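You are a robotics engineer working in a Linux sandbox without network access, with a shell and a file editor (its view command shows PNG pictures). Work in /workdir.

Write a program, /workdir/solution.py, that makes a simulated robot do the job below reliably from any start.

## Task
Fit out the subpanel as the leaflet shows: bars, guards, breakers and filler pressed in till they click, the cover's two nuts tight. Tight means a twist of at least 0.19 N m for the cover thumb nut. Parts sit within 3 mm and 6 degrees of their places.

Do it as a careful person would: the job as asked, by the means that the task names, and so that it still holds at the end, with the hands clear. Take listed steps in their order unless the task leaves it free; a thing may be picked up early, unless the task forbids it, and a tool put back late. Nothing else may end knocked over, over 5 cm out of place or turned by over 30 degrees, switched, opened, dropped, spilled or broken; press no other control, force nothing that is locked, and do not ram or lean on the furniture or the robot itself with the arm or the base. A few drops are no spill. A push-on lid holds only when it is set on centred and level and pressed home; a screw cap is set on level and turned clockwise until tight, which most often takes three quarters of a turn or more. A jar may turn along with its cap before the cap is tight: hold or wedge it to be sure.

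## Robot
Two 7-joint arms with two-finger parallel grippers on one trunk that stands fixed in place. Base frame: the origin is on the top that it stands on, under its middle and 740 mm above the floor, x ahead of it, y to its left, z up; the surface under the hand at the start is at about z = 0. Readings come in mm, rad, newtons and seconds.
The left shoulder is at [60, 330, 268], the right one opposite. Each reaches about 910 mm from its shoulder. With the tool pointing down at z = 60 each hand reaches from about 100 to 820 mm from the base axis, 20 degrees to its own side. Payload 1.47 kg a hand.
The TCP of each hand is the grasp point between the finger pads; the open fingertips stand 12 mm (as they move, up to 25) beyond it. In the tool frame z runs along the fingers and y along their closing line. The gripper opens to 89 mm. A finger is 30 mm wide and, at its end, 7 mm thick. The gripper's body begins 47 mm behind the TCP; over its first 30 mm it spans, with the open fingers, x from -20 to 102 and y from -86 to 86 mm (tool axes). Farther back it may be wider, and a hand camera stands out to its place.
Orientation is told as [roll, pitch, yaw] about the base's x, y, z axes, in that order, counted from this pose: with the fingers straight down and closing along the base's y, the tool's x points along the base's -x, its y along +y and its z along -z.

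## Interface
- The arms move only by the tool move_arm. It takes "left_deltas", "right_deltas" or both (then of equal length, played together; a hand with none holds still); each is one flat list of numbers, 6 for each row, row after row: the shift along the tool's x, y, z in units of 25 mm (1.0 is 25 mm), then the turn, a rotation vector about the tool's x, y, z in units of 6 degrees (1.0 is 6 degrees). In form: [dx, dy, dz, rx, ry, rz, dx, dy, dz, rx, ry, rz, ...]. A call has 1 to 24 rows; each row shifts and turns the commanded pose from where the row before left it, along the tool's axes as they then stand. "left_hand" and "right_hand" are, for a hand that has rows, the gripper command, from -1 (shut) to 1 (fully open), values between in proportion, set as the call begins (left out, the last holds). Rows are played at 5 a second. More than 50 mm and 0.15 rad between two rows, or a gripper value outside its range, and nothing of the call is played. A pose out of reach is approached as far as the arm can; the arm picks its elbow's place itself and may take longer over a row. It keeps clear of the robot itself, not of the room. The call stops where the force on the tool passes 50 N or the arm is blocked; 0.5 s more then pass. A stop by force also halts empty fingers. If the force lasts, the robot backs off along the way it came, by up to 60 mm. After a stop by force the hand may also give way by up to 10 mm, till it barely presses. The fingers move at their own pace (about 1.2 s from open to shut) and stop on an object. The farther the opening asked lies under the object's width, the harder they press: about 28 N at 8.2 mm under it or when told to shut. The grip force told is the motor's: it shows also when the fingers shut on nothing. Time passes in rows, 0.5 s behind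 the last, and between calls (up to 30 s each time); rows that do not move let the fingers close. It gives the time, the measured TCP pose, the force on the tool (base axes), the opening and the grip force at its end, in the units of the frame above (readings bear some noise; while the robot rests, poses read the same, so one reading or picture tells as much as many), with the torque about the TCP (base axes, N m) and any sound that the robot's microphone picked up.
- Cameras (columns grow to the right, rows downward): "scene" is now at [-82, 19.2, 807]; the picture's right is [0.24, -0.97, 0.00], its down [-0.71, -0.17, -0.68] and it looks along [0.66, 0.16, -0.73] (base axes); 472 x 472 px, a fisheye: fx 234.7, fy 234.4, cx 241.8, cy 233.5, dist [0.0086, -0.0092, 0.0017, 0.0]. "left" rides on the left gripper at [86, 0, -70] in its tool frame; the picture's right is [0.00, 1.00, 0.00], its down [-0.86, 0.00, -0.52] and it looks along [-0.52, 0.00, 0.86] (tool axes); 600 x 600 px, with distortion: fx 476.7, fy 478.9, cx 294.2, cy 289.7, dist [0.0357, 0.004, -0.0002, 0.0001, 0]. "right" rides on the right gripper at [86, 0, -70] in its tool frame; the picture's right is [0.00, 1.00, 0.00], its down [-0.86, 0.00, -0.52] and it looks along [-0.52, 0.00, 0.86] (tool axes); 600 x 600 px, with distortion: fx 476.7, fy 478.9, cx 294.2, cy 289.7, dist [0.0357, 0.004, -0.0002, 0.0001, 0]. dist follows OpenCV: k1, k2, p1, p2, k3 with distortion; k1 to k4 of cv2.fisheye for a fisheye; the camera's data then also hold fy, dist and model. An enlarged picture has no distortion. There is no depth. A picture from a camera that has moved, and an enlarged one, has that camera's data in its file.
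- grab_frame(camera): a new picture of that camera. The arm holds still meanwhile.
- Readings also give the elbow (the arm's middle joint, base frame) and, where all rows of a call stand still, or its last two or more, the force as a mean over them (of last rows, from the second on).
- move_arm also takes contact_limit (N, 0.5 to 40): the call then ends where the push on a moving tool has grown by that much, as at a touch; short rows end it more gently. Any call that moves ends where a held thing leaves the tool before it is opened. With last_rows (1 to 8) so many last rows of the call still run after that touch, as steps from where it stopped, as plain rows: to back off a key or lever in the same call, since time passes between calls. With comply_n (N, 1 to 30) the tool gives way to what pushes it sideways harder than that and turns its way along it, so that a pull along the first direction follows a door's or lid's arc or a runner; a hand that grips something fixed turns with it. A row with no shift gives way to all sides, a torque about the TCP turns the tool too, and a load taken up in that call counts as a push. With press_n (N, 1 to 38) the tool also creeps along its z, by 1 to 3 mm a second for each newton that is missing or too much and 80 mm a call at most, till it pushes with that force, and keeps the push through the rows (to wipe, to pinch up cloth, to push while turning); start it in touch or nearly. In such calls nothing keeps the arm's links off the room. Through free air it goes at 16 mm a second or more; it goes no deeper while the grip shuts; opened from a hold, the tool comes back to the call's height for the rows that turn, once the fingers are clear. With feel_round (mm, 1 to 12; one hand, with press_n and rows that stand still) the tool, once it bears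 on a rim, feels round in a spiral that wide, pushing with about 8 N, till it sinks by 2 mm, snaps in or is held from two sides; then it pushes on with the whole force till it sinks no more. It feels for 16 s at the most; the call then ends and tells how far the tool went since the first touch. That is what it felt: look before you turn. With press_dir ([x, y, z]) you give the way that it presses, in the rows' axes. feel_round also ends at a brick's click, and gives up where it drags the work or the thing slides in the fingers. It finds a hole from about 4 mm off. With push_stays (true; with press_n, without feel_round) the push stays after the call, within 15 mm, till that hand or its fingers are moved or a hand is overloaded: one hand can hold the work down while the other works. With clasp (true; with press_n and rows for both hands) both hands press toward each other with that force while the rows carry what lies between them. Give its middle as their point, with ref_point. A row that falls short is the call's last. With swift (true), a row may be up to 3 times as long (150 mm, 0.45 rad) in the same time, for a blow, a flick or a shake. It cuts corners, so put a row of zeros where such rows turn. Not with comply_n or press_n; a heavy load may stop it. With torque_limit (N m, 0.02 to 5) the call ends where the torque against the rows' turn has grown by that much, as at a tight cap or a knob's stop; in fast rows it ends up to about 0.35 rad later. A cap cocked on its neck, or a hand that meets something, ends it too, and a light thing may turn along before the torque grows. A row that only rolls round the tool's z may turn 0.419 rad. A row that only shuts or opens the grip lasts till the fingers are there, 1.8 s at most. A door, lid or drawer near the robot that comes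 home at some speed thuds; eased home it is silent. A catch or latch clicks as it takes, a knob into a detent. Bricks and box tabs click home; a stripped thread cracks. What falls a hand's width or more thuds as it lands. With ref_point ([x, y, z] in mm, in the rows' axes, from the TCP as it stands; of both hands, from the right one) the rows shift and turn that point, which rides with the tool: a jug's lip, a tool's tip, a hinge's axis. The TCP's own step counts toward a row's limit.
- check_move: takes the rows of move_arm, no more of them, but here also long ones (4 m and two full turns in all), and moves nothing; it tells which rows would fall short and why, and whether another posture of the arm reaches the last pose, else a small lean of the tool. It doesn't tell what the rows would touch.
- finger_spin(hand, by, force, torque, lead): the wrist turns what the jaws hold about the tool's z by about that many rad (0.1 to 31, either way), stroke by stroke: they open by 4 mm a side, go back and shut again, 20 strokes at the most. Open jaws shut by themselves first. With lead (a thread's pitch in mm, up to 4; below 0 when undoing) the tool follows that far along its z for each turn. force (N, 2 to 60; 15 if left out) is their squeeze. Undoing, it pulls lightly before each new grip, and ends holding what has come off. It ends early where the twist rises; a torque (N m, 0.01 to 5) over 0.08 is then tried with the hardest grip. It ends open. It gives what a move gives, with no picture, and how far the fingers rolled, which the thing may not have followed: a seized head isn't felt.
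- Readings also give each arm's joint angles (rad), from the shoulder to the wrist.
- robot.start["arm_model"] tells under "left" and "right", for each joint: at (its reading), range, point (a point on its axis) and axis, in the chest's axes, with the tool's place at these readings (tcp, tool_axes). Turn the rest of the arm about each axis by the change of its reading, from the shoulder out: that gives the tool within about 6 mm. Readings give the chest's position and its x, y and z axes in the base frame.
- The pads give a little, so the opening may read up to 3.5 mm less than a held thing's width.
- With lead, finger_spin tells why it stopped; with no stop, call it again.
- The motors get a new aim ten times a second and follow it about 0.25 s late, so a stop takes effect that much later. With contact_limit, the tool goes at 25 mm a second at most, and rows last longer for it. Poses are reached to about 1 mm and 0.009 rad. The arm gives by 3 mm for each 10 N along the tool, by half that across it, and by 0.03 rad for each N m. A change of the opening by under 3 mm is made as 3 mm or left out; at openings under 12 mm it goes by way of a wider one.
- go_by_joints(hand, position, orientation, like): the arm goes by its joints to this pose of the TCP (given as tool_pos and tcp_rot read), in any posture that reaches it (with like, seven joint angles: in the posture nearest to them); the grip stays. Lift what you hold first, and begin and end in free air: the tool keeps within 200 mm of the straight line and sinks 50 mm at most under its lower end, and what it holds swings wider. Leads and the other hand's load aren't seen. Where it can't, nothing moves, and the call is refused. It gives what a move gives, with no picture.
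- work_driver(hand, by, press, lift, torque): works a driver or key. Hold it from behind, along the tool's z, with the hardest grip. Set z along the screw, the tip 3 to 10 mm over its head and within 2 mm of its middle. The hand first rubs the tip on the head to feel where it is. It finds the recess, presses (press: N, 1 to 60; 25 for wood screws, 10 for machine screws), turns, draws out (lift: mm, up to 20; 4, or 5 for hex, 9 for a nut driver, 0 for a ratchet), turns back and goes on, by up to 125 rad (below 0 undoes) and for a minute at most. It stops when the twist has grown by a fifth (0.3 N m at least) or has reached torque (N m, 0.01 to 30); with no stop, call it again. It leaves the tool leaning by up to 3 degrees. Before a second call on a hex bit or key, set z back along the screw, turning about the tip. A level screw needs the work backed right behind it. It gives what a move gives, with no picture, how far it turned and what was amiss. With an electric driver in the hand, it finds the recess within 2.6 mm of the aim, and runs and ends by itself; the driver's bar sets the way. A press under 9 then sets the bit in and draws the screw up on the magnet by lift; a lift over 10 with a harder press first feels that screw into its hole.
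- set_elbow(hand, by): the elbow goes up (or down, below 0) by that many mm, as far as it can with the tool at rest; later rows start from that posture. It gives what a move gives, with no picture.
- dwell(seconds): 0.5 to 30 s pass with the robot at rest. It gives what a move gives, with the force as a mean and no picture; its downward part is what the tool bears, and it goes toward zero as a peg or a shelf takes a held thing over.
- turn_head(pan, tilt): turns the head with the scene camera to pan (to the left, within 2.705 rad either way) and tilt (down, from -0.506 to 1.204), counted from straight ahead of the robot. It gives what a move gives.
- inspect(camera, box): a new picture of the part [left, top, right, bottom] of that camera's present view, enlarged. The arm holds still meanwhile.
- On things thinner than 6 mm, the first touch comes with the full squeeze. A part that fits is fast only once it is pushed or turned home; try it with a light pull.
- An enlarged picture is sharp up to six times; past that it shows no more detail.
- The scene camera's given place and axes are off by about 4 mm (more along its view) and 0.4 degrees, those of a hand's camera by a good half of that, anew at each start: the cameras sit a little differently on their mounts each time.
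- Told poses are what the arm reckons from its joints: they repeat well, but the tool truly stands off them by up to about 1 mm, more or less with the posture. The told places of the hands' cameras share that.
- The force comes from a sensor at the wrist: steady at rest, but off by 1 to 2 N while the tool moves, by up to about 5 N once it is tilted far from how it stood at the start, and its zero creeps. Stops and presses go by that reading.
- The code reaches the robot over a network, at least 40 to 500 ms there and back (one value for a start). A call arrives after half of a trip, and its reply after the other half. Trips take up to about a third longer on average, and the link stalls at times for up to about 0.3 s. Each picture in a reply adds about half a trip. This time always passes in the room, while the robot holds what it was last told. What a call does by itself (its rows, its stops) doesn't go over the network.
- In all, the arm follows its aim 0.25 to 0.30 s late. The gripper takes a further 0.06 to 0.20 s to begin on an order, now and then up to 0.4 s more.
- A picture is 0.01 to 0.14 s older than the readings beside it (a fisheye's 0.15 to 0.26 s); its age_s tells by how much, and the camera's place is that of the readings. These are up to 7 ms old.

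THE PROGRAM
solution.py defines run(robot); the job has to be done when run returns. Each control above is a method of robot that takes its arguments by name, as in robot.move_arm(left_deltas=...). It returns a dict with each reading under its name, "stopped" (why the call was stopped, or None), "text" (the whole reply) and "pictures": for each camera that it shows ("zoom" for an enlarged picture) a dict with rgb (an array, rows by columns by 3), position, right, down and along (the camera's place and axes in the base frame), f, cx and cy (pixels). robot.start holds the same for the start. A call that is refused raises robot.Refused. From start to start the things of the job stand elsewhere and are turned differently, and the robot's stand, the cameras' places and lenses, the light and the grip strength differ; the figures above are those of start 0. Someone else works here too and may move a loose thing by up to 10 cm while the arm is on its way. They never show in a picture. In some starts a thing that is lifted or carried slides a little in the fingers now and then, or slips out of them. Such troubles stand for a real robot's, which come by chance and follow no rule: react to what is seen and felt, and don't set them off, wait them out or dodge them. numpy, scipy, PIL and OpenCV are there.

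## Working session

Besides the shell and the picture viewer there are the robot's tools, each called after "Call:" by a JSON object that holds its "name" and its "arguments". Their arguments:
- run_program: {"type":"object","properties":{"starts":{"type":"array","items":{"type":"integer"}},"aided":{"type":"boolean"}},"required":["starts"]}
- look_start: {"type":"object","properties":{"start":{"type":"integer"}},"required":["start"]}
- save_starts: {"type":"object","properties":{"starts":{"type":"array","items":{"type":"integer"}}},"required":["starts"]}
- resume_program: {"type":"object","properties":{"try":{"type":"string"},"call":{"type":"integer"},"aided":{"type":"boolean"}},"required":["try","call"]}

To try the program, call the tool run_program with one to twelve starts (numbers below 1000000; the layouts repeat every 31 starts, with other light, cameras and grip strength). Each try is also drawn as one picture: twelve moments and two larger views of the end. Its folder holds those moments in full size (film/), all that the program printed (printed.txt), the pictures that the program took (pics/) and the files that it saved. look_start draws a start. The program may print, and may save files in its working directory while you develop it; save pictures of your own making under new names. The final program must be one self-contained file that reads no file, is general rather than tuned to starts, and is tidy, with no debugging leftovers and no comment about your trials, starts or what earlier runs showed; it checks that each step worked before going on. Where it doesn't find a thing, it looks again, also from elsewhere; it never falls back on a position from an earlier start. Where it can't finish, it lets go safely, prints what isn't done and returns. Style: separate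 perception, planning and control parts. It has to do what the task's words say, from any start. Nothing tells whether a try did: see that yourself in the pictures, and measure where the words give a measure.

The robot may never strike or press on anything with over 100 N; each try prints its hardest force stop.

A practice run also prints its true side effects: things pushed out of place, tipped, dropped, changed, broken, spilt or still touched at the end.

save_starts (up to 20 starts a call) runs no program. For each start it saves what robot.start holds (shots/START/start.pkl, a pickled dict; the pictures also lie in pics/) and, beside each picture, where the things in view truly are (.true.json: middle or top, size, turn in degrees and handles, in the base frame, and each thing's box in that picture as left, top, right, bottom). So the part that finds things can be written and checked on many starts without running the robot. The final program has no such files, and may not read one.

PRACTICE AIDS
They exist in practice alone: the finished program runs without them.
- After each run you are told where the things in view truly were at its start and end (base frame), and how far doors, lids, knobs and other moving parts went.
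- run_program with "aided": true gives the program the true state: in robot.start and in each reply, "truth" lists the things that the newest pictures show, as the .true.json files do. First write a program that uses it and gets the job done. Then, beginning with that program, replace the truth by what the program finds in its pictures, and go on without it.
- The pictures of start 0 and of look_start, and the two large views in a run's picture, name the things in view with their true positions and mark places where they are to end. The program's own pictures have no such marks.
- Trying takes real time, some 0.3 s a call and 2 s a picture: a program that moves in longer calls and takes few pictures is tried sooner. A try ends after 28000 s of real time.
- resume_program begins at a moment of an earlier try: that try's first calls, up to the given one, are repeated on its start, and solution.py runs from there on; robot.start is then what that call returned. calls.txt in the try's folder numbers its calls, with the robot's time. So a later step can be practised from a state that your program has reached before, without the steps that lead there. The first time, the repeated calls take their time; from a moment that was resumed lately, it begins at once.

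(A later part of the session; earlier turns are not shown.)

```bash
cd /workdir; cat src/d_tumbled.py src/c_matching.py
```

```text
# =============================================================================
# Perception, part 3: a part that has tumbled into any pose, from several pictures
# =============================================================================

SLANTS = 12  # into how many directions the edges of a picture are sorted


def directions(count):
    """Unit vectors spread evenly over the sphere, from the top down."""
    z, angle = 1 - (2 * np.arange(count) + 1) / count, 2.39996 * np.arange(count)
    return np.column_stack([np.sqrt(1 - z ** 2) * np.cos(angle), np.sqrt(1 - z ** 2) * np.sin(angle), z])


def slant(runs):
    """The direction of lines in a picture, counted in slants."""
    return np.arctan2(runs[..., 1], runs[..., 0]) * (SLANTS / math.pi)


def lookalikes(kind):
    """The turns and slides after which a thing takes up about the same room, none among them."""
    size, found = kind.shape.high - kind.shape.low, []
    for R in Rotation.create_group("O").as_matrix():
        T = pose(kind.middle, R) @ pose(-kind.middle)
        if np.allclose(np.abs(R) @ size, size, rtol=0.32) and all(kind.gap(T, other) > 2 for other in found):
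            found.append(T)
    return [T for T in found if kind is not COVER or T[2, 2] > 0] + kind.slides


def pieces_in_view(view, kind, T):
    """The pixels of the middles of a thing's visible edge pieces, and from there to their ends."""
    index = kind.shape.visible(apply(inverse(T), view.pose[:3, 3]))
    points = apply(T, kind.shape.middle[index])
    at = view.project(points)
    keep = view.inside(at) & ~view.blocked(points, (kind.shape, T))
    return at[keep], (view.project(points + kind.shape.half[index] @ T[:3, :3].T) - at)[keep]


def new_edges(view, things):
    """For each slant: how far each pixel is from a sharp edge of about that slant that none of these things accounts for."""
    known = np.tile(np.uint8(view.outline(view.blockers[0][0].solids, view.tool, 5)), (SLANTS, 1, 1))
    for thing in things:
        for at, run in zip(*pieces_in_view(view, thing.kind, thing.pose)):
            for k in range(-2, 3):
                cv2.line(known[(round(slant(run)) + k) % SLANTS], *np.rint([at - run, at + run]).astype(int).tolist(), 1, 3)
    pixels, (u, v) = np.mgrid[:view.size[0], :view.size[1]].T, np.mgrid[-7:8, -7:8][::-1]
    tone, slopes, crests = np.sqrt((view.rgb + np.float32(20)) / 255), [], []
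    for angle in np.arange(SLANTS) * math.pi / SLANTS:
        across = np.array([-math.sin(angle), math.cos(angle)])
        depth = u * across[0] + v * across[1]
        kernel = depth * np.exp(-0.5 * (depth ** 2 + (u * across[1] - v * across[0]) ** 2 / 3 ** 2))
        slope = norm(cv2.filter2D(tone, -1, kernel / (kernel * depth).sum()))
        beside = [[view.sample(pixels + s * by * across, slope) for s in SIDES] for by in (1, 3)]
        slopes.append(slope)
        crests.append((slope >= np.max(beside[0], 0)) * (slope - np.min(beside[1], 0)))
    grain = cv2.medianBlur(np.uint8(np.minimum(1e4 * np.min(slopes, 0), 255)), 21) / 1e4
    edges = (np.array(crests) > 0.005 + 3.5 * grain) & (slopes > 0.8 * np.max(slopes, 0)) & (slopes > 0.4 * widen(np.max(slopes, 0), 2))
    maps = []
    for some in edges & (known == 0):
        _, labels, stats, _ = cv2.connectedComponentsWithStats(np.uint8(some))
        maps.append(cv2.distanceTransform(np.uint8(~some | (stats[labels, 2:4].max(2) < 6)), cv2.DIST_L2, 3))
    return np.array(maps)


class Rummage:
    """Tries all turns and places of a thing round a point, on the edges that are new in several pictures."""

    def __init__(self, views, world, kind, point):
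        self.views, self.kind = views, kind
        self.things = [thing for thing in world.things if thing.kind not in (MAST, COLUMN)]
        self.known = np.vstack([apply(thing.pose, skin(thing.kind, 3)) for thing in self.things])
        self.finders = [Finder(view, world.mats[view.camera]) for view in views]
        self.maps = [new_edges(view, self.things) for view in views]
        self.cell = max(3.0, kind.radius / 13)
        self.rim = math.ceil(kind.radius / self.cell)  # the cells round the space in which the thing's middle may lie
        wide, high = round(140 / self.cell) + self.rim, round(120 / self.cell) + self.rim
        self.grid = np.mgrid[-self.rim:high + 1, -wide:wide + 1, -wide:wide + 1][::-1].transpose(1, 2, 3, 0) * self.cell + (*point[:2], 0)
        self.lines = directions(240)[:120]

    def _gather(self):
        """For each direction and each cell: how well the pictures bear out an edge there."""
        total = np.zeros((len(self.lines),) + self.grid.shape[:3], np.int16)
        coarse, size = self.grid[4::8, 4::8, 4::8], self.grid.shape[:3]
        spread = np.ix_(*[np.minimum(np.arange(n) // 8, m - 1) for n, m in zip(size, coarse.shape)])
        for view, maps in zip(self.views, self.maps):
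            near = np.exp(-0.5 * (maps / (0.8 * self.cell * view.f / view.pose[2, 3] * 1.2)) ** 2)
            near = np.int16(100 / len(self.views) * (near - near.mean(0))).reshape(SLANTS, -1)
            pixels = view.project(self.grid)
            index = np.rint(pixels).astype(np.int32) @ np.int32([1, view.size[0]]) * view.inside(pixels)
            near[:, 0] = 0
            for layer, line in zip(total, self.lines):
                slants = np.rint(slant(view.project(coarse + line) - view.project(coarse))).astype(np.int32) % SLANTS
                layer += near.take((slants * near.shape[1])[spread] + index)
        total = np.where(total > 0, total * total // 100, total // 4)
        taken = np.rint((np.vstack([self.known, self.known + 2 * Z]) - self.grid[0, 0, 0]) / self.cell).astype(int)[:, ::-1]
        total[(..., *taken[((taken >= 0) & (taken < size)).all(1)].T)] = -8
        total[:, :self.rim] = -30
        return total.reshape(len(total), -1)

    def guesses(self, most):
        """The poses whose edges, as seen from above, are borne out best."""
        kind, shape, size, evidence = self.kind, self.kind.shape, self.grid.shape[:3], self._gather()
        strides = np.array([1, size[2], size[1] * size[2]])
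        start = self.rim * strides.sum()
        inner = np.pad(np.zeros(np.subtract(size, 2 * self.rim), np.int16), self.rim, constant_values=-9999).ravel()[start:-start]
        step, found = min(20 * DEG, 2.8 * self.cell / kind.radius), []
        for up in directions(round(4 * math.pi / step ** 2)):
            if heading(up) % (2 * math.pi) > max(2 * math.pi / kind.repeat, 2 * step) or kind is COVER and up[2] < 0.8:
                continue
            index = shape.visible(1e4 * up)
            points, runs = shape.middle[index] - kind.middle, unit(shape.half[index])
            keys = np.column_stack([np.floor(points / (3 * self.cell) + 0.37), np.abs(runs).argmax(1)])
            some = np.unique(keys, axis=0, return_index=True)[1]
            some = some[np.abs(runs[some] @ up) < 0.9]
            tilt = turn(unit(np.cross(up, Z)), math.acos(up[2]))
            for yaw in np.arange(0, 2 * math.pi - step / 2, step):
                T = flat(0, 0, yaw) @ tilt
                lines = np.abs(apply(T, runs[some]) @ self.lines.T).argmax(1)
                score = inner.copy()
                for line, offset in zip(lines, start + np.rint(apply(T, points[some]) / self.cell).astype(int) @ strides):
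                    score += evidence[line, offset:offset + len(score)]
                best = score.argmax()
                found.append((score[best] / math.sqrt(len(some)), pose(self.grid.reshape(-1, 3)[start + best]) @ T @ pose(-kind.middle)))
        poses = []
        for _, T in sorted(found, key=first, reverse=True)[:40 * most]:
            if len(poses) < most and all(kind.gap(T, other) > 0.5 * kind.radius for other in poses):
                poses.append(T)
        return poses

    def unease(self, T):
        """How deep a thing in this pose would stick in others, or how far it would float from them."""
        kind, points = self.kind, apply(T, skin(self.kind, 3))
        near = self.known[norm(self.known - apply(T, kind.middle)) < kind.radius + 10]
        others = [thing for thing in self.things if norm(thing.middle - apply(T, kind.middle)) < kind.radius + thing.kind.radius]
        depths = [thing.kind.shape.depth(apply(inverse(thing.pose), points)).max() for thing in others]
        return abs(max(-points[:, 2].min(), kind.shape.depth(apply(inverse(T), near)).max(initial=-10), *depths))

    def rate(self, T, reach):
        """Fits the thing near this pose; gives (merit, pose)."""
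        kind = self.kind
        change, match = fit_near(self.views, [Thing(kind, T)], apply(T, kind.middle), np.repeat((0.6 * reach, 0.8 * reach / kind.radius), 3), reach)
        T, novel = change @ T, []
        for view, maps in zip(self.views, self.maps):
            at, run = pieces_in_view(view, kind, T)
            novel += list(maps[(np.rint(slant(run)).astype(int) % SLANTS, *np.rint(at).astype(int).T[::-1])] < 1.5)
        discord = np.median([finder.discord(kind, T) for finder in self.finders])
        screws = np.mean([telltale(view, kind, T) for view in self.views])
        self.last=(match.support, sum(novel) / (len(novel) + 20),discord,screws,self.unease(T),match.seen)
        fit = match.support * match.seen / (match.seen + 30) + sum(novel) / (len(novel) + 30)
        return fit - 0.02 * discord + 0.1 * screws - 0.15 * max(0, self.unease(T) - 1.5 - kind.radius / 100), T

    def best(self, G=None):
        """(merit, pose) for the likeliest way in which the thing lies."""
        rated = sorted((self.rate(T, 2 * self.cell) for T in G or self.guesses(16)), key=first, reverse=True)
        best = rated[0]
        for start in (rated[0], next((entry for entry in rated if self.kind.gap(entry[1], rated[0][1]) > self.kind.radius), None), None):
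            T = (start or best)[1]
            best = max([best] + [self.rate(T @ alias, 4) for alias in lookalikes(self.kind)], key=first)
        return best

# =============================================================================
# Perception, part 1: pictures, and matching shapes to their edges
# =============================================================================


def fill(image, points, value=1):
    """Paints the convex hull of these points."""
    cv2.fillConvexPoly(image, cv2.convexHull(np.rint(np.clip(points, -3e4, 3e4) * 8).astype(np.int32)), value, shift=3)


def widen(image, by):
    """Spreads the highest values of an image by so many pixels; below 0, the lowest."""
    size = 2 * round(abs(by)) + 1
    disc = cv2.getStructuringElement(cv2.MORPH_ELLIPSE, (size, size))
    return (cv2.dilate if by > 0 else cv2.erode)(image.astype(np.uint8) if image.dtype == bool else image, disc)


class View:
    """An undistorted picture of a hand's camera; mount is the camera's true pose, counted from the told one."""

    def __init__(self, picture, camera="", mount=np.eye(4), blockers=()):
        self.camera, self.rgb, self.f = camera, np.asarray(picture["rgb"]), picture["f"]
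        self.centre = np.array([picture["cx"], picture["cy"]])
        self.size = len(self.rgb[0]), len(self.rgb)
        axes = np.array([picture["right"], picture["down"], picture["along"]]).T
        self.told = pose(picture["position"], Rotation.from_matrix(axes).as_matrix())
        self.pose, self.tool = self.told @ mount, self.told @ inverse(CAMERA)
        self.blockers = list(blockers)  # (shape, pose) of known things that may hide others
        self.tone = cv2.GaussianBlur(np.sqrt(self.rgb.astype(np.float32) / 255), (0, 0), 0.7)

    def pixels(self, points):
        """Pixels of points in the camera's frame."""
        return points[..., :2] / np.maximum(points[..., 2:], 1.0) * self.f + self.centre

    def project(self, points):
        return self.pixels(apply(inverse(self.pose), points))

    def ground(self, pixels, height=0.0):
        """Where the rays of these pixels meet a level plane."""
        rays = (np.asarray(pixels, float) - self.centre) / self.f
        rays = np.concatenate([rays, np.ones_like(rays[..., :1])], -1) @ self.pose[:3, :3].T
        return self.pose[:3, 3] + rays * (height - self.pose[2, 3]) / np.minimum(rays[..., 2:], -0.02)

    def inside(self, pixels, margin=2):
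        return ((pixels > margin) & (pixels < np.subtract(self.size, 1 + margin))).all(-1)

    def blocked(self, points, own=None):
        """Which points lie behind the known things; own: the (shape, pose) that they belong to."""
        hidden = np.zeros(len(points), bool)
        for shape, T in self.blockers:
            if not (own and shape is own[0] and norm(T[:3, 3] - own[1][:3, 3]) < (15 if shape.high[0] < 100 else 100)):
                back = inverse(T)
                hidden |= shape.hides(apply(back, self.pose[:3, 3]), apply(back, points), 0.3)
        return hidden

    def outline(self, solids, T, grow=0):
        """The pixels that these solids cover, and so many more all round."""
        mask = np.zeros(self.size[::-1], np.uint8)
        for solid in solids:
            corners = apply(inverse(self.pose) @ T, solid)
            ahead, behind = corners[corners[:, 2] >= 20], corners[corners[:, 2] < 20]
            cuts = behind + (ahead[:, None] - behind) * (20 - behind[:, 2:]) / (ahead[:, None, 2:] - behind[:, 2:])
            if len(ahead):
                fill(mask, self.pixels(np.vstack([ahead, cuts.reshape(-1, 3)])))
        return widen(mask, grow) > 0

    def sample(self, pixels, image=None):
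        image = self.tone if image is None else image
        rows = pixels.reshape(len(pixels), -1, 2).astype(np.float32)
        values = cv2.remap(image, rows, None, cv2.INTER_LINEAR, borderMode=cv2.BORDER_REPLICATE)
        return values.reshape(pixels.shape[:-1] + image.shape[2:])


class Edges:
    """The picture's edges that run beside the visible edge pieces of a shape."""

    def __init__(self, view, shape, T, reach):
        """T is the shape's pose in the camera's frame; reach is how far to look, in mm."""
        index = shape.visible(inverse(T)[:3, 3])
        middle, half = apply(T, shape.middle[index]), shape.half[index] @ T[:3, :3].T
        at = view.pixels(middle)
        run = view.pixels(middle + 0.8 * half) - at
        keep = view.inside(at, 4) & (middle[:, 2] > 30) & (norm(run) > 1.0)
        keep[keep] = ~view.blocked(apply(view.pose, middle[keep]), (shape, view.pose @ T))
        self.view, self.index, self.points = view, index[keep], shape.middle[index[keep]]
        self.at, self.across = at[keep], unit(run[keep])[:, ::-1] * (1, -1)
        self.pixel = middle[keep, 2] / view.f  # mm for each pixel
        self.weight = np.minimum(1, norm(run[keep]) * self.pixel / 2.5)
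        self.offset, self.strength = np.zeros((2, len(self.at), 1))
        if len(self.at):
            self._find_peaks(run[keep], reach)

    def _find_peaks(self, run, reach):
        count = int(np.clip(2 * reach / np.median(self.pixel), 8, 160))
        steps = np.arange(-count - 2, count + 3) / 2
        along = np.linspace(-1, 1, 7)[:, None] * run[:, None, None]
        profile = self.view.sample(self.at[:, None, None] + steps[:, None, None] * self.across[:, None, None] + along)
        profile = profile.mean(2)
        slope = norm(profile[:, 2:] - profile[:, :-2])
        before, here, after = slope[:, :-2], slope[:, 1:-1], slope[:, 2:]
        peak = (here > before) & (here >= after)
        offset = steps[2:-2] + 0.25 * (after - before) / np.maximum(2 * here - before - after, 1e-6)
        strength = np.where(peak, here ** 2 / (here ** 2 + 0.015 ** 2), 0) * (0.75 + 0.25 * here / (here + 0.05))
        best = np.argsort(-strength, axis=1)[:, :4 + count // 8]
        self.offset = np.take_along_axis(np.where(peak, offset, 0), best, 1) * self.pixel[:, None]
        self.strength = np.take_along_axis(strength, best, 1)

    def moved(self, T):
        """How far each piece moves across itself, in mm, if the shape has this pose instead."""
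        return ((self.view.pixels(apply(T, self.points)) - self.at) * self.across).sum(1) * self.pixel

    def likeness(self, moved, blur):
        """For pieces moved by so much: how well they lie on each of the edges found."""
        width = np.hypot(blur, 0.55 * self.pixel).reshape((-1,) + (1,) * moved.ndim)
        spread = (len(self.at),) + (1,) * (moved.ndim - 1) + (self.offset.shape[1],)
        gap = (moved[..., None] - self.offset.reshape(spread)) / width
        return self.strength.reshape(spread) * np.exp(-0.5 * gap ** 2)


class Match:
    """Finds the numbers x for which shapes lie best on the edges of pictures.

    Each term is (view, shape, place); place(x) is the shape's pose in that view's camera.
    """

    def __init__(self, terms, spread, start=None):
        self.terms, self.spread = terms, np.asarray(spread, float)
        self.x = np.zeros(len(spread)) if start is None else np.array(start, float)
        self.support = self.seen = 0.0
        self.doubt = self.spread.copy()

    def _measure(self, reach):
        self.edges = [Edges(view, shape, place(self.x), reach) for view, shape, place in self.terms]
        steps = np.diag(self.spread * 1e-3)
        self.slopes = [np.stack([e.moved(place(self.x + step)) * 1e3 for step in steps], 1)
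                       for e, (_, _, place) in zip(self.edges, self.terms)]
        return sum(len(e.at) for e in self.edges) >= 4

    def search(self, reach, tries=1500):
        """Look for the best fit among all that move the edges by up to about reach mm."""
        if not self._measure(reach):
            return self
        rng = np.random.default_rng(0)
        slopes = np.vstack(self.slopes)
        values, axes = np.linalg.eigh(slopes.T @ slopes / len(slopes))
        scale = np.sqrt(np.maximum(values, 1e-9))
        grid = np.linspace(-reach, reach, 161)
        rows = np.arange(len(slopes))[:, None]
        best, width = np.zeros((1, len(self.x))), reach / 2.5
        while width > 0.15:
            table = np.vstack([e.weight[:, None] * e.likeness(np.tile(grid, (len(e.at), 1)), 0.15 + width / 4).max(2)
                               for e in self.edges])
            table[:, (0, -1)] = 0
            jitter = rng.standard_normal((tries, len(self.x))) * np.minimum(1, width / scale)
            trials = np.vstack([best, best[np.arange(tries) % len(best)] + jitter @ axes.T])
            cells = np.clip(np.rint((slopes @ trials.T / reach + 1) * 80), 0, 160).astype(int)
            score = table[rows, cells].mean(0) - 0.002 * ((trials + self.x / self.spread) ** 2).sum(1)
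            best, width = trials[np.argsort(-score)[:40]], width * 0.6
        self.x = self.x + best[0] * self.spread
        return self

    def refine(self, blurs=(0.5, 0.3, 0.15)):
        """Settle on the nearest edges; support then tells what share of the pieces lie on one."""
        for blur in blurs:
            if not self._measure(4 * blur + 1):
                self.support = self.seen = 0.0
                return self
            step = np.zeros(len(self.x))
            for _ in range(6):
                normal, pull = np.eye(len(step)), -self.x / self.spread
                for e, slopes in zip(self.edges, self.slopes):
                    like = e.likeness(slopes @ step, blur)
                    like *= (e.weight / (like.sum(1) + 0.1) / (0.3 ** 2 + e.pixel ** 2))[:, None]
                    normal += slopes.T @ (slopes * like.sum(1)[:, None])
                    pull = pull + slopes.T @ (like * e.offset).sum(1)
                step = np.linalg.solve(normal, pull)
            self.x = self.x + step * self.spread
        self.doubt = np.sqrt(np.diag(np.linalg.inv(normal))) * self.spread
        self.fits = [e.likeness(slopes @ step, 0.3).max(1, initial=0) for e, slopes in zip(self.edges, self.slopes)]
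        self.seen = sum(e.weight.sum() for e in self.edges)
        self.support = sum(e.weight @ fit for e, fit in zip(self.edges, self.fits)) / self.seen
        return self
```

```bash
cd /workdir; cat dev/mock.py dev/mockall.sh dev/exp12_full.py dev/t_rests.py dev/t_pick.py dev/lg.sh dev/ed.py; cat dev/lib.py | head -60; ls runs | tail -30
```

```text
"""mock.py layout [seed] [slip=p] [slide=p] [move=p] [skip=n] [fresh]: the job's logic against a crude stand-in for the robot"""
import sys,os; sys.path.insert(0,'/workdir/dev')
exec(open('/workdir/dev/lib.py').read())
args=dict(a.split('=') if '=' in a else (a,1) for a in sys.argv[2:]); L=sys.argv[1]
rng=np.random.default_rng(int(args.get('seed',0)))
TW,TP,_,D=load_state(f'/workdir/states/L{L}.pkl' if L.isdigit() else L)
START=pickle.load(open(f'/workdir/shots/{L if L.isdigit() else 3}/start.pkl','rb'))
out=f'/tmp/mock{os.path.basename(L)}_{args.get("seed",0)}'; os.system(f'rm -rf {out}; mkdir -p {out}'); os.chdir(out)
exec(open('/workdir/dev/hook.py').read())
if 'pics' not in args: draw_match=keep=lambda *a,**k:None
if 'extra' in args: exec(open(args['extra']).read())
UN=np.linalg.inv(TINTS)
def rgb_of(p): return np.exp((MAT+(np.array(PAINTS[p][0]) if p else 0))@UN)-8
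@functools.cache
def polys(shape):
    out=[]
    for n,s in enumerate(shape.solids):
        for f in Shape._faces(s):
            out.append((n,f,s[np.abs(s@f[:3]+f[3])<1e-3]))
    return out
LIGHT=unit(np.array([0.35,0.55,0.75]))
def render(cam,f,c,items):
    N=900; k=1.5; f=f*k; c=(np.array(c)+.5)*k-.5
    u,v=np.meshgrid((np.arange(N,dtype='f4')-c[0])/f,(np.arange(N,dtype='f4')-c[1])/f); R=cam[:3,:3].astype('f4')
    dz=np.minimum(R[2,0]*u+R[2,1]*v+R[2,2],-1e-3); zb=-cam[2,3]/dz
    x=cam[0,3]+zb*(R[0,0]*u+R[0,1]*v+R[0,2]); y=cam[1,3]+zb*(R[1,0]*u+R[1,1]*v+R[1,2])
    lo,hi=CELLS[TW.table].min(0)+10,CELLS[TW.table].max(0)-10
    im=np.where(((x>lo[0])&(x<hi[0])&(y>lo[1])&(y<hi[1]))[...,None],rgb_of(None),np.array([120,100,90])).astype('f4'); zb=zb+0.3
    for shape,paints,T in items:
        M=inverse(cam)@T
        for n,fa,pts in polys(shape):
            nn=M[:3,:3]@fa[:3]; p=apply(M,pts); d=nn@p[0]
            if d>=0 or p[:,2].min()<15: continue
            px=p[:,:2]/p[:,2:]*f+c; a=np.clip(np.floor(px.min(0)).astype(int),0,N); b=np.clip(np.ceil(px.max(0)).astype(int)+1,0,N)
            if (b<=a).any(): continue
            m=np.zeros((b[1]-a[1],b[0]-a[0]),'u1'); fill(m,px-a); sl=(slice(a[1],b[1]),slice(a[0],b[0]))
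            z=d/np.minimum(nn[0]*u[sl]+nn[1]*v[sl]+nn[2],-1e-4); m=(m>0)&(z<zb[sl]); zb[sl][m]=z[m]
            sh=0.78+0.3*(T[:3,:3]@fa[:3])@LIGHT+0.006*(pts[:,2].mean()%23-11)
            if shape in (GROUND_BAR.shape,NEUTRAL_BAR.shape) and n: sh*=0.6
            im[sl][m]=rgb_of(paints[n])*sh
    im=cv2.resize(im,(600,600),interpolation=cv2.INTER_AREA)
    return np.clip(im+rng.normal(0,1,im.shape),0,255).astype('u1')
class Mock:
    class Refused(Exception): pass
    def __init__(s):
        s.start=dict(START); s.start.update(D['start']); s.things=[Thing(t.kind,t.pose.copy(),t.loose) for t in TW.things]; s.box=TW.box.pose; s.steps=leaflet_steps(); s.clock=0
        s.a={}
        for side in ('left','right'):
            K=TP.arms[side]; T=tool_pose(START[side+'_tool_pos'],START[side+'_tcp_rot']); q=K.solve(T,np.array(START[side+'_joint angles']),20,False)[0][0]
            s.a[side]=dict(aim=T,tool=T,q=q,w=89.,F=0.,held=None,rel=None,K=K)
        s.turned=0; s.heard=None; s.hits=set(); s.events=Counter()
    def reply(s,stopped=None,**more):
        r=dict(stopped=stopped,text='',clock=s.clock,heard=s.heard,**more); s.heard=None; s.clock+=0.9
        for side,a in s.a.items(): r.update({side+'_tool_pos':a['tool'][:3,3].round(1).tolist(),side+'_tcp_rot':tool_angles(a['tool']),side+'_joint angles':a['q'].tolist(),side+'_width':round(a['w'],1),side+'_ft_force':[0,0,round(a['F'],1)],side+'_torque':[0,0,0]})
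        return r
    def seat_of(s,th,T):
        for st in s.steps:
            if st.kind is th.kind:
                S=s.box@st.seat
                for tw in th.kind.twins:
                    if norm((S@tw-T)[:2,3])<3 and norm(rotvec(inverse(S@tw)@T))<(0.14 if th.kind is NUT else 0.06): return S@tw
    def under(s,pts,but):
        """how deep these points are in something"""
        deep=max(0,-pts[:,2].min()); what='table'
        for t in s.things:
            if t is but or norm(t.middle[:2]-pts[:,:2]).min()>t.kind.radius: continue
            q=apply(inverse(t.pose),pts); q=q[((q>t.kind.shape.low)&(q<t.kind.shape.high)).all(1)]; q=q[t.kind.shape.holds(q,-0.4)] if len(q) else q
            if len(q):
                up=t.pose[2,:3]; d=next((d for d in np.arange(0.25,30,0.5) if not t.kind.shape.holds(q+d*up,-0.4).any()),30)
                if d>deep: deep,what=d,t
        return deep,what
    def contact(s,a,T):
        th=a['held']
        if th and not th.loose: return max(0,th.pose[2,3]-(T@a['rel'])[2,3]),None
        if th and (S:=s.seat_of(th,P:=T@a['rel'])) is not None and (d:=S[2,3]+(0 if th.kind is COVER or not th.loose else 6 if th.kind is NUT else 1.5)-P[2,3])>0: return d,(th,S)
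        deep,what=s.under(apply(T,np.vstack(gripper_points(round(a['w']+0.5)))),th)
        for t in s.things if a['w']<3 else ():
            if t.kind in PARTS and norm((t.middle-T[:3,3])[:2])<8 and (S:=s.seat_of(t,t.pose)) is not None: return max(0,t.pose[2,3]+t.kind.shape.high[2]+fingertip(0)-T[2,3]),(t,S)
        if deep>0.5: return deep,'gripper on '+(what if isinstance(what,str) else what.kind.name)
        if th:
            P=T@a['rel']; S=s.seat_of(th,P)
            if S is not None: return 0,None
            deep,what=s.under(apply(P,skin(th.kind)),th)
            return deep,None if what=='table' else 'load on '+what.kind.name
        return 0,None
    def drop(s,a,tumble):
        th=a['held']; a['held']=None; k=th.kind; S=s.seat_of(th,th.pose)
        if not th.loose: return
        if S is not None and th.pose[2,3]-S[2,3]<26: th.pose=raised(S,0 if k is COVER else 6 if k is NUT else 1.5); s.turned=0; return
        low=apply(th.pose,k.shape.corners)[:,2].min(); m=th.middle
        if low>6 and not tumble: SAY('MOCK let go high',k.name,low)
        if tumble and low>15 and k is not COVER: T=flat(*(m[:2]+rng.normal(0,20,2)),rng.uniform(0,7))@k.rests[rng.integers(min(3,len(k.rests)))]
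        else:
            R=max(((r@inverse(tw)) for r in k.rests for tw in k.twins),key=lambda r:r[2,:3]@th.pose[2,:3]); M=th.pose@inverse(R); T=flat(*m[:2],heading(M[:,0]))@R
        for _ in range(200):
            if s.under(apply(raised(T,0.1),skin(k)),th)[0]<0.3 and s.under(apply(raised(T,3),skin(k)),th)[0]<0.3 and (np.abs(apply(inverse(s.box),apply(T,k.shape.corners))[:,:2])>(165,125)).any(1).all(): break
            if not tumble: SAY('MOCK set down on something',k.name); break
            T=shift(*rng.normal(0,12,2))@T
        th.pose=T
    def hand(s,a,w):
        if a['held']:
            if w>a['w']+1: s.drop(a,False); a['w']=w
            return
        for t in s.things if w<a['w'] else ():
            if t.kind in PARTS+[COVER]:
                p=apply(inverse(a['tool'])@t.pose,fine(t.kind)); p=p[(np.abs(p[:,0])<PAD)&(p[:,2]<fingertip(min(89,np.ptp(p[:,1]),a['w']))-0.6)&(p[:,2]>-20)&(np.abs(p[:,1])<a['w']/2)]
                if len(p)>3 and np.ptp(p[:,1])>w:
                    p=apply(inverse(a['tool'])@t.pose,fine(t.kind))
                    for width in np.arange(a['w'],w,-0.5):
                        q=p[(np.abs(p[:,0])<PAD)&(p[:,2]<fingertip(width))&(p[:,2]>-20)&(np.abs(p[:,1])<a['w']/2)]
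                        if len(q) and np.ptp(q[:,1])>=width:
                            a['held']=t; a['w']=width-0.3; a['rel']=shift(y=-(q[:,1].max()+q[:,1].min())/2)@inverse(a['tool'])@t.pose; t.pose=a['tool']@a['rel']
                            a['slip']=rng.uniform(30,500) if rng.random()<float(args.get('slip',0)) else 1e9; a['slide']=rng.uniform(30,300) if rng.random()<float(args.get('slide',0)) else 1e9
                            return
        a['w']=w
    def go(s,a,T,limit):
        """one small step; gives why it stopped"""
        way=norm(T[:3,3]-a['aim'][:3,3]); a['aim']=T; out=np.append(unit(T[:2,3]-a['K'].base),0)*0
        deep,what=s.contact(a,T); a['F']=deep/GIVE; a['tool']=pose((out+Z)*deep)@T
        if isinstance(what,tuple) and what[0].kind not in (COVER,NUT) and a['F']>24 and what[0].loose:
            what[0].loose=False; what[0].pose=what[1]; s.heard='snap'; a['tool']=raised(a['tool'],-1.5)
        if isinstance(what,str) and (what,_G['n']) not in s.hits: s.hits.add((what,_G['n'])); SAY('MOCK HIT',what,'%.1f'%deep,T[:3,3],'guarded' if limit else 'UNGUARDED')
        if a['held'] and a['held'].loose:
            a['held'].pose=a['tool']@a['rel']; a['slip']-=way; a['slide']-=way
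            if a['slide']<0 and not deep: a['slide']=1e9; a['rel']=about_pads(nudge(rng.normal(0,1,6)*(2,0,1.5,0,0.06,0)))@a['rel']; LOG('MOCK slide')
            if a['slip']<0 and (np.abs(apply(inverse(s.box),a['held'].middle)[:2])>(150,110)).any(): k=a['held']; s.drop(a,True); a['w']=max(0,a['w']-12); SAY('MOCK slip',k.kind.name,k.middle); return 'the held thing has left the tool'
        if limit and a['F']-a['F0']>limit: return 'the force on the tool changed by as much as was asked'
        if a['F']>50: SAY('MOCK FORCE STOP'); a['aim']=a['tool']; a['F']=0; return 'the force on the tool passed 50 N'
    def poses(s,a,rows):
        T=a['aim']; out=[]
        for r in np.reshape(rows,(-1,6)): T=T@nudge(r*([25]*3+[6*DEG]*3)); out.append(T)
        return out
    def move_arm(s,contact_limit=None,**k):
        side='left' if 'left_deltas' in k else 'right'; a=s.a[side]; a['F0']=a['F']; rows=np.reshape(k[side+'_deltas'],(-1,6)); stop=None
        assert len(rows)<=24 and norm(rows[:,:3]).max()<=2 and norm(rows[:,3:]).max()*6*DEG<=0.15
        if side+'_hand' in k: s.hand(a,(k[side+'_hand']+1)*44.5); s.clock+=0.8
        for T in s.poses(a,rows):
            q,ok=a['K'].solve(T,a['q'],10,False)
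            if not ok[0]: SAY('MOCK out of reach'); a['aim']=a['tool']; break
            a['q']=q[0]; A=a['aim']; d=np.append((inverse(A)@T)[:3,3],rotvec(inverse(A)@T)); s.clock+=max(0.2,norm(d[:3])/25*bool(contact_limit))
            n=max(1,math.ceil(norm(d[:3])/(12 if not s.contact(a,T)[0] else 0.7)))
            for j in range(1,n+1):
                stop=s.go(a,A@nudge(d*j/n),contact_limit)
                if stop: a['aim']=a['tool']; r=s.reply(stop); a['F']=0; return r
        return s.reply()
    def check_move(s,**k):
        side='left' if 'left_deltas' in k else 'right'; a=s.a[side]; q=a['q']; good=True
        for T in s.poses(a,k[side+'_deltas']): q,ok=a['K'].solve(T,q,20,False); good&=ok[0]
        return dict(text='every row is in reach' if good else 'another posture')
    def go_by_joints(s,hand,position,orientation,like):
        a=s.a[hand]; T=tool_pose(position,orientation); q,ok=a['K'].solve(T,np.array(like),20,False); a['F0']=0
        if not ok[0]: raise s.Refused('no posture')
        if not a['held'] and rng.random()<float(args.get('move',0)):
            t=min([t for t in s.things if t.loose and TW.on_mat(t)],key=lambda t:norm(t.middle[:2]-T[:2,3]),default=None)
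            if t and norm(t.middle[:2]-T[:2,3])<50 and T[2,3]<230:
                for _ in range(50):
                    P=pose(t.middle)@flat(*rng.uniform(-70,70,2),rng.normal(0,0.3))@pose(-t.middle)@t.pose; pts=apply(P,skin(t.kind))
                    if Relief(World([o for o in s.things if o is not t])).over(pts*(1,1,0),20).min()>=0 and TW.table[cells(pts)].all(): t.pose=P; SAY('MOCK moved',t.kind.name,t.middle); break
        s.clock+=1.2+np.abs(q[0]-a['q']).max()*1.1
        for p in np.linspace(a['q'],q[0],3+int(np.abs(q[0]-a['q']).max()/0.06)):
            a['q']=p; stop=s.go(a,a['K'].forward(p)[0][0],None)
            if stop: a['aim']=a['tool']; return s.reply(stop)
        s.go(a,T,None); return s.reply()
    def finger_spin(s,hand,by,**k):
        a=s.a[hand]; t=min((t for t in s.things if t.kind is NUT),key=lambda t:norm(t.middle-a['tool'][:3,3])); S=s.seat_of(t,t.pose); s.clock+=60; a['w']=34
        if S is None or norm((t.middle-a['tool'][:3,3])[:2])>3: return s.reply()
        d=min(2.9,t.pose[2,3]-S[2,3]); t.pose=raised(t.pose,-d); a['aim']=a['tool']=raised(a['aim'],-d); t.loose=d>2.8
        return s.reply(None if t.loose else 'the twist at the wrist rose to the torque asked for')
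    def inspect(s,camera,box):
        cam=s.a[camera]['tool']@CAMERA; k=600/(box[2]-box[0]); f=477*k; c=(np.array([294.2,289.7])-box[:2]+.5)*k-.5
        items=[(t.kind.shape,t.kind.paints,t.pose) for t in s.things]+[(finger_shape(round(a['w'])),['dark']*9,a['tool']) for a in [s.a[camera]]]
        return s.reply(pictures=dict(zoom=dict(rgb=render(cam,f,c,items),f=f,cx=c[0],cy=c[1],right=cam[:3,0],down=cam[:3,1],along=cam[:3,2],position=cam[:3,3])))
@functools.cache
def fine(kind): return surface(kind.shape.solids,2.5)
SKEW=0
R=Mock()
if 'fresh' not in args:
    for a in D['arms']: D['arms'][a]=(np.eye(4),a=='left',np.eye(4))
    n=int(args.get('skip',0)); D['mats']={k:MAT for k in D['mats']}
    for st in leaflet_steps()[:n]:
        i=next(i for i,e in enumerate(D['things']) if e[0]==st.kind.name and e[2]); D['things'][i]=(st.kind.name,R.box@st.seat,False,True); R.things[i]=Thing(st.kind,R.box@st.seat,False); D['todo']-=1
    RESUME=base64.b64encode(zlib.compress(pickle.dumps(D)))
run(R)
print('MOCK END',L,'loose:',[t.kind.name for t in R.things if t.loose and t.kind is not COVER],'cpu %.0f'%time.process_time())
#!/bin/bash
# mockall.sh "options" layouts...
export OMP_NUM_THREADS=1 OPENBLAS_NUM_THREADS=1; o=$1; shift
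for l in "$@"; do timeout 700 nice python3 -u /workdir/dev/mock.py $l $o > /workdir/mockout/$l.txt 2>&1; done

# forced drops over the box, with pictures
FIRST={'[390.5, 31.1, 331.9]': 0, '[459.3, 56.9, 272.0]': 1, '[461.5, -33.0, 373.2]': 3, '[414.0, -422.3, 330.6]': 4, '[382.5, -83.3, 317.4]': 5, '[376.8, -106.0, 335.3]': 7, '[318.5, 35.7, 376.8]': 9, '[462.5, 3.9, 348.6]': 10, '[384.0, 76.5, 348.0]': 13, '[513.4, 7.8, 276.0]': 12, '[462.6, 15.2, 348.6]': 13, '[383.8, 77.2, 300.4]': 11}
class Enough(BaseException): pass
_lineup=Handler.line_up; _rng=np.random.default_rng(int.from_bytes(os.urandom(2),'big'))
def box_views(job,tag,about):
    views=[]; sc=job.scout
    def most_different(tools): return sorted(tools,key=lambda tool:-min((norm(rotvec(inverse(v.tool)@tool)) for v in views),default=0))
    for tilt in (0.0,0.5,0.45,0.55,0.4):
        try:
            arm=sc.aim(about,300,['left'],most_different,tilts=(tilt,)); v=sc.view(arm); views.append(v); keep(tag,v,about=about)
        except Setback as e: LOG('no view',e)
def line_up(s):
    job=_G['job']; k=14-len(job.todo); first=FIRST[str(_G['robot'].start['right_tool_pos'])]
    if k<first: return _lineup(s)
    if k==10 and first!=10: raise Enough()
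    arm=s.arm; load=s.body.load; goal=s.move.goal; box=job.world.box.pose
    off=box[:3,3]-goal[:3,3]; off[2]=0
    m=apply(goal,s.kind.middle); P=pose(m+off*_rng.uniform(0,0.7)+np.append(_rng.normal(0,12,2),0))@flat(0,0,_rng.normal(0,0.35 if s.kind is not COVER else 0.12))@pose(-m)@goal
    tool=P@inverse(load.pose); tool=tool@turn(Y,_rng.normal(0,0.15))
    low=apply(tool@load.pose,s.kind.shape.corners)[:,2].min(); tool=raised(tool,(_rng.uniform(70,100) if k==first and k<5 else _rng.uniform(103,115))-low)
    s.body.travel(arm,tool); arm.line(tool,5,8); arm.grip(89); s.body.load=None; arm._play([[0]*6]*8)
    LOG('FORCED DROP',s.kind.name,tool[:3,3])
    box_views(job,'drop',np.append((tool[:2,3]+box[:2,3])/2,40)); LOG('TRUTH',[o for o in _G['truth'] if norm(np.array(o['centre'])[:2]-box[:2,3])<200])
    if k>=first+2 or k in (9,10,13): raise Enough()
    job.todo.pop(0); raise Next()
class Next(BaseException): pass
Handler.line_up=line_up
_work=Job.work
def work2(s):
    while True:
        try: return _work(s)
        except Next: continue
        except Enough: return
Job.work=work2
import sys; sys.path.insert(0,'/workdir/dev')
from t_plan import *
for name in sys.argv[1:]:
  kind=KINDS[name]
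  for n,rest in enumerate(kind.rests):
    out=[]
    for yaw in (0.3,2.0):
        w,P,steps,_=load_state('states/L9.pkl'); w.things[:]=[t for t in w.things if not t.loose]; w.clear|=w.inland&(Relief(w).height==0)
        w.things.append(Thing(kind,flat(330,w.box.middle[1]+290,yaw)@rest)); step=[s for s in steps if s.kind is kind][:1]
        out.append(' '.join(simulate(w,P,step)))
    print(name,n,out,flush=True)
import sys; sys.path.insert(0,'/workdir/dev')
from t_rum import *
def setup(i):
    tag,kind,fs=S[i]; run='/workdir/runs/034_start'+tag[:2]; n=int(tag[3:])
    st=[f for f in sorted(glob.glob(run+'/s0*.pkl')) if int(os.path.basename(f)[1:5])<n][-1]
    w,P,steps,_=load_state(st); views,things,truth,d=load_set(fs); P.refused.clear()
    w.things[:]=things; w.box=[t for t in things if t.kind is BOX][0]
    w.fitted=[t for t in things if not t.loose and t.kind in PARTS+[COVER]]
    m,T=pickle.load(open(f'/tmp/B{i}.pkl','rb')); th=Thing(kind,T); w.things.append(th)
    return w,P,th,[s for s in leaflet_steps() if s.kind is kind and not any(norm(f.pose[:3,3]-(w.box.pose@s.seat)[:3,3])<3 for f in w.fitted)][0],views
if __name__=='__main__':
  for i in map(int,sys.argv[1:]):
    w,P,th,step,views=setup(i); t0=time.process_time(); m=next(P.moves(th,step),None)
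    g=m and th.pose@m.grip.tool
    print(i,S[i][0],th.kind.name,apply(inverse(w.box.pose),th.middle),'up',th.pose[2,:3],'%.0fs'%(time.process_time()-t0),m and (m.side,'final' if m.final else th.kind.rest_of(m.goal),m.grip.width,m.opening,'lean %.0f roll %.0f'%(lean(g),math.degrees(math.asin(g[2,1])))),flush=True)
#!/bin/bash
sed 's/stopped in row \([0-9]*\) (left hand): the force on the tool changed.*/TOUCH/; s/move_arm l //; s/  */ /g; s/left_hand/h/; s/contact_limit/cl/; s/array//g; s/ M \[[^]]*\]//; s/hardest press of base, trunk or arm so far/press/; s/(left hand)//; s/; the command.*//' runs/$1/log.txt
def sub(f,a,b):
    f=f if '/' in f else [x for x in __import__('glob').glob('/workdir/src/*.py') if x.split('/')[-1].startswith(f)][0]
    s=open(f).read(); assert s.count(a)==1,(f,s.count(a),a); open(f,'w').write(s.replace(a,b))
def between(f,a,z,b):
    """replaces from a up to (not including) z; z None: to the end"""
    f=f if '/' in f else [x for x in __import__('glob').glob('/workdir/src/*.py') if x.split('/')[-1].startswith(f)][0]
    s=open(f).read(); assert s.count(a)==1,(f,s.count(a),a); i=s.index(a); j=len(s) if z is None else s.index(z,i+len(a)); open(f,'w').write(s[:i]+b+s[j:])
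import glob,pickle,sys,os,time
sys.path.insert(0,'/workdir/dev')
def load_src(g,upto='z'):
    for f in sorted(glob.glob('/workdir/src/*.py')):
        if os.path.basename(f)[0]<=upto: exec(compile(open(f).read(),f,'exec'),g)
load_src(globals(),os.environ.get('UPTO','z'))
np.set_printoptions(precision=2,suppress=True,linewidth=200)
def pk(path): return pickle.load(open(path,'rb'))[0]
def overlay(view,items,scale=1,gamma=0.7,crop=None,img=None):
    """items: (shape, shape->camera pose[,colour])"""
    im=(255*(view.rgb/255.)**gamma).astype('uint8') if img is None else img
    im=cv2.resize(im,None,fx=scale,fy=scale,interpolation=cv2.INTER_CUBIC)
    for it in items:
        sh,T=it[:2]; col=it[2] if len(it)>2 else (0,255,255)
        i=sh.visible(inverse(T)[:3,3])
        i=i[~view.blocked(apply(view.pose@T,sh.middle[i]))]
        a=(view.pixels(apply(T,sh.middle[i]-0.55*sh.half[i]))+.5)*scale-.5; b=(view.pixels(apply(T,sh.middle[i]+0.55*sh.half[i]))+.5)*scale-.5
        for p,q in zip(a,b):
            if max(abs(p).max(),abs(q).max())<2e4: cv2.line(im,tuple((p*16).astype(int)),tuple((q*16).astype(int)),col,1,cv2.LINE_AA,4)
    if crop is not None:
        x0,y0,x1,y1=[int(max(0,v*scale)) for v in crop]; im=im[y0:y1,x0:x1]
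    return im
def sheet(ims,out='/tmp/m.png',cols=3,size=None):
    from PIL import Image
    size=size or max(max(i.shape[:2]) for i in ims)
    W=Image.new('RGB',(size*min(cols,len(ims)),size*((len(ims)+cols-1)//cols)))
    for k,a in enumerate(ims):
        if a.size==0: continue
        im=Image.fromarray(np.ascontiguousarray(a)); s=size/max(im.size)
        if abs(s-1)>1e-3: im=im.resize((max(1,int(im.size[0]*s)),max(1,int(im.size[1]*s))),Image.LANCZOS)
        W.paste(im,(size*(k%cols),size*(k//cols)))
    W.save(out)
def text(im,s,y=12):
    im=np.ascontiguousarray(im); cv2.putText(im,s,(3,y),0,0.42,(0,0,0),3); cv2.putText(im,s,(3,y),0,0.42,(255,255,0),1); return im
def edge_offsets(match,shape,names=None,minn=3):
    """per model edge, the 3d displacement which the pictures ask for"""
    rows={}
    for e,(view,sh,place) in zip(match.edges,match.terms):
        if sh is not shape or not len(e.at): continue
        T=place(match.x); J=np.stack([(e.moved(T@pose(a*0.01))-e.moved(T))*100 for a in np.eye(3)],1)
        like=e.likeness(e.moved(T),0.5); k=like.argmax(1)
        for i in range(len(k)):
            if like[i,k[i]]>0.1: rows.setdefault(int(sh.edge[e.index[i],0]),[]).append((J[i],e.offset[i,k[i]]-e.moved(T)[i],1/(0.1+e.pixel[i])))
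    for n,r in sorted(rows.items()):
        if len(r)<minn: continue
        J=np.array([a[0] for a in r]);o=np.array([a[1] for a in r]);w=np.array([a[2] for a in r])
        ww=w.copy()
        for _ in range(8):
            d=np.linalg.solve((J*ww[:,None]**2).T@J+np.eye(3)*1.0,(J*ww[:,None]**2).T@o); ww=w/np.sqrt(1+((J@d-o)/0.15)**2)
        m=shape.edge[:,0]==n; mid=shape.middle[m].mean(0); ax=np.abs(shape.half[m][0]).argmax()
        print('xyz'[ax],'mid',mid,'len %.0f'%(2*norm(shape.half[m]).sum()),'n',len(r),'d',d,'rms %.2f'%np.median(np.abs(J@d-o)))
KINDS={k.name:k for k in PARTS+[BOX,COVER,LEAFLET,COLUMN,MAST]}
def load_state(path):
    d=pickle.load(open(path,'rb')); w=World([Thing(KINDS[n],T,l) for n,T,l,_ in d['things']]); w.fitted=[t for t,e in zip(w.things,d['things']) if e[3]]; w.box=[t for t in w.things if t.kind is BOX][0]
    w.clear,w.strange,w.table=[np.unpackbits(m).reshape(w.clear.shape)>0 for m in d['maps']]; w.mats=d['mats']; w.inland=widen(w.table,-8)>0
    P=Planner(d['start'],w); P.refused=d['refused']; return w,P,leaflet_steps()[-d['todo']:],d
def draw_world(w):
    im=np.zeros(w.clear.shape+(3,),np.uint8); im[w.table]=(70,70,70); im[w.clear]=(60,120,60); im[w.strange]=(255,0,0)
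    for th in w.things:
        for so in th.kind.shape.solids: stamp(im,apply(th.pose,so),(255,255,0) if th.loose else (150,150,255))
028_start3
028_start4
028_start5
029_start31
029_start33
029_start35
029_start36
029_start37
029_start38
029_start39
029_start40
029_start41
029_start42
029_start43
029_start44
030_start19
031_start35
032_start35
034_start45
034_start46
034_start47
034_start48
034_start49
034_start50
034_start51
034_start56
034_start63
034_start66
034_start71
034_start72
```

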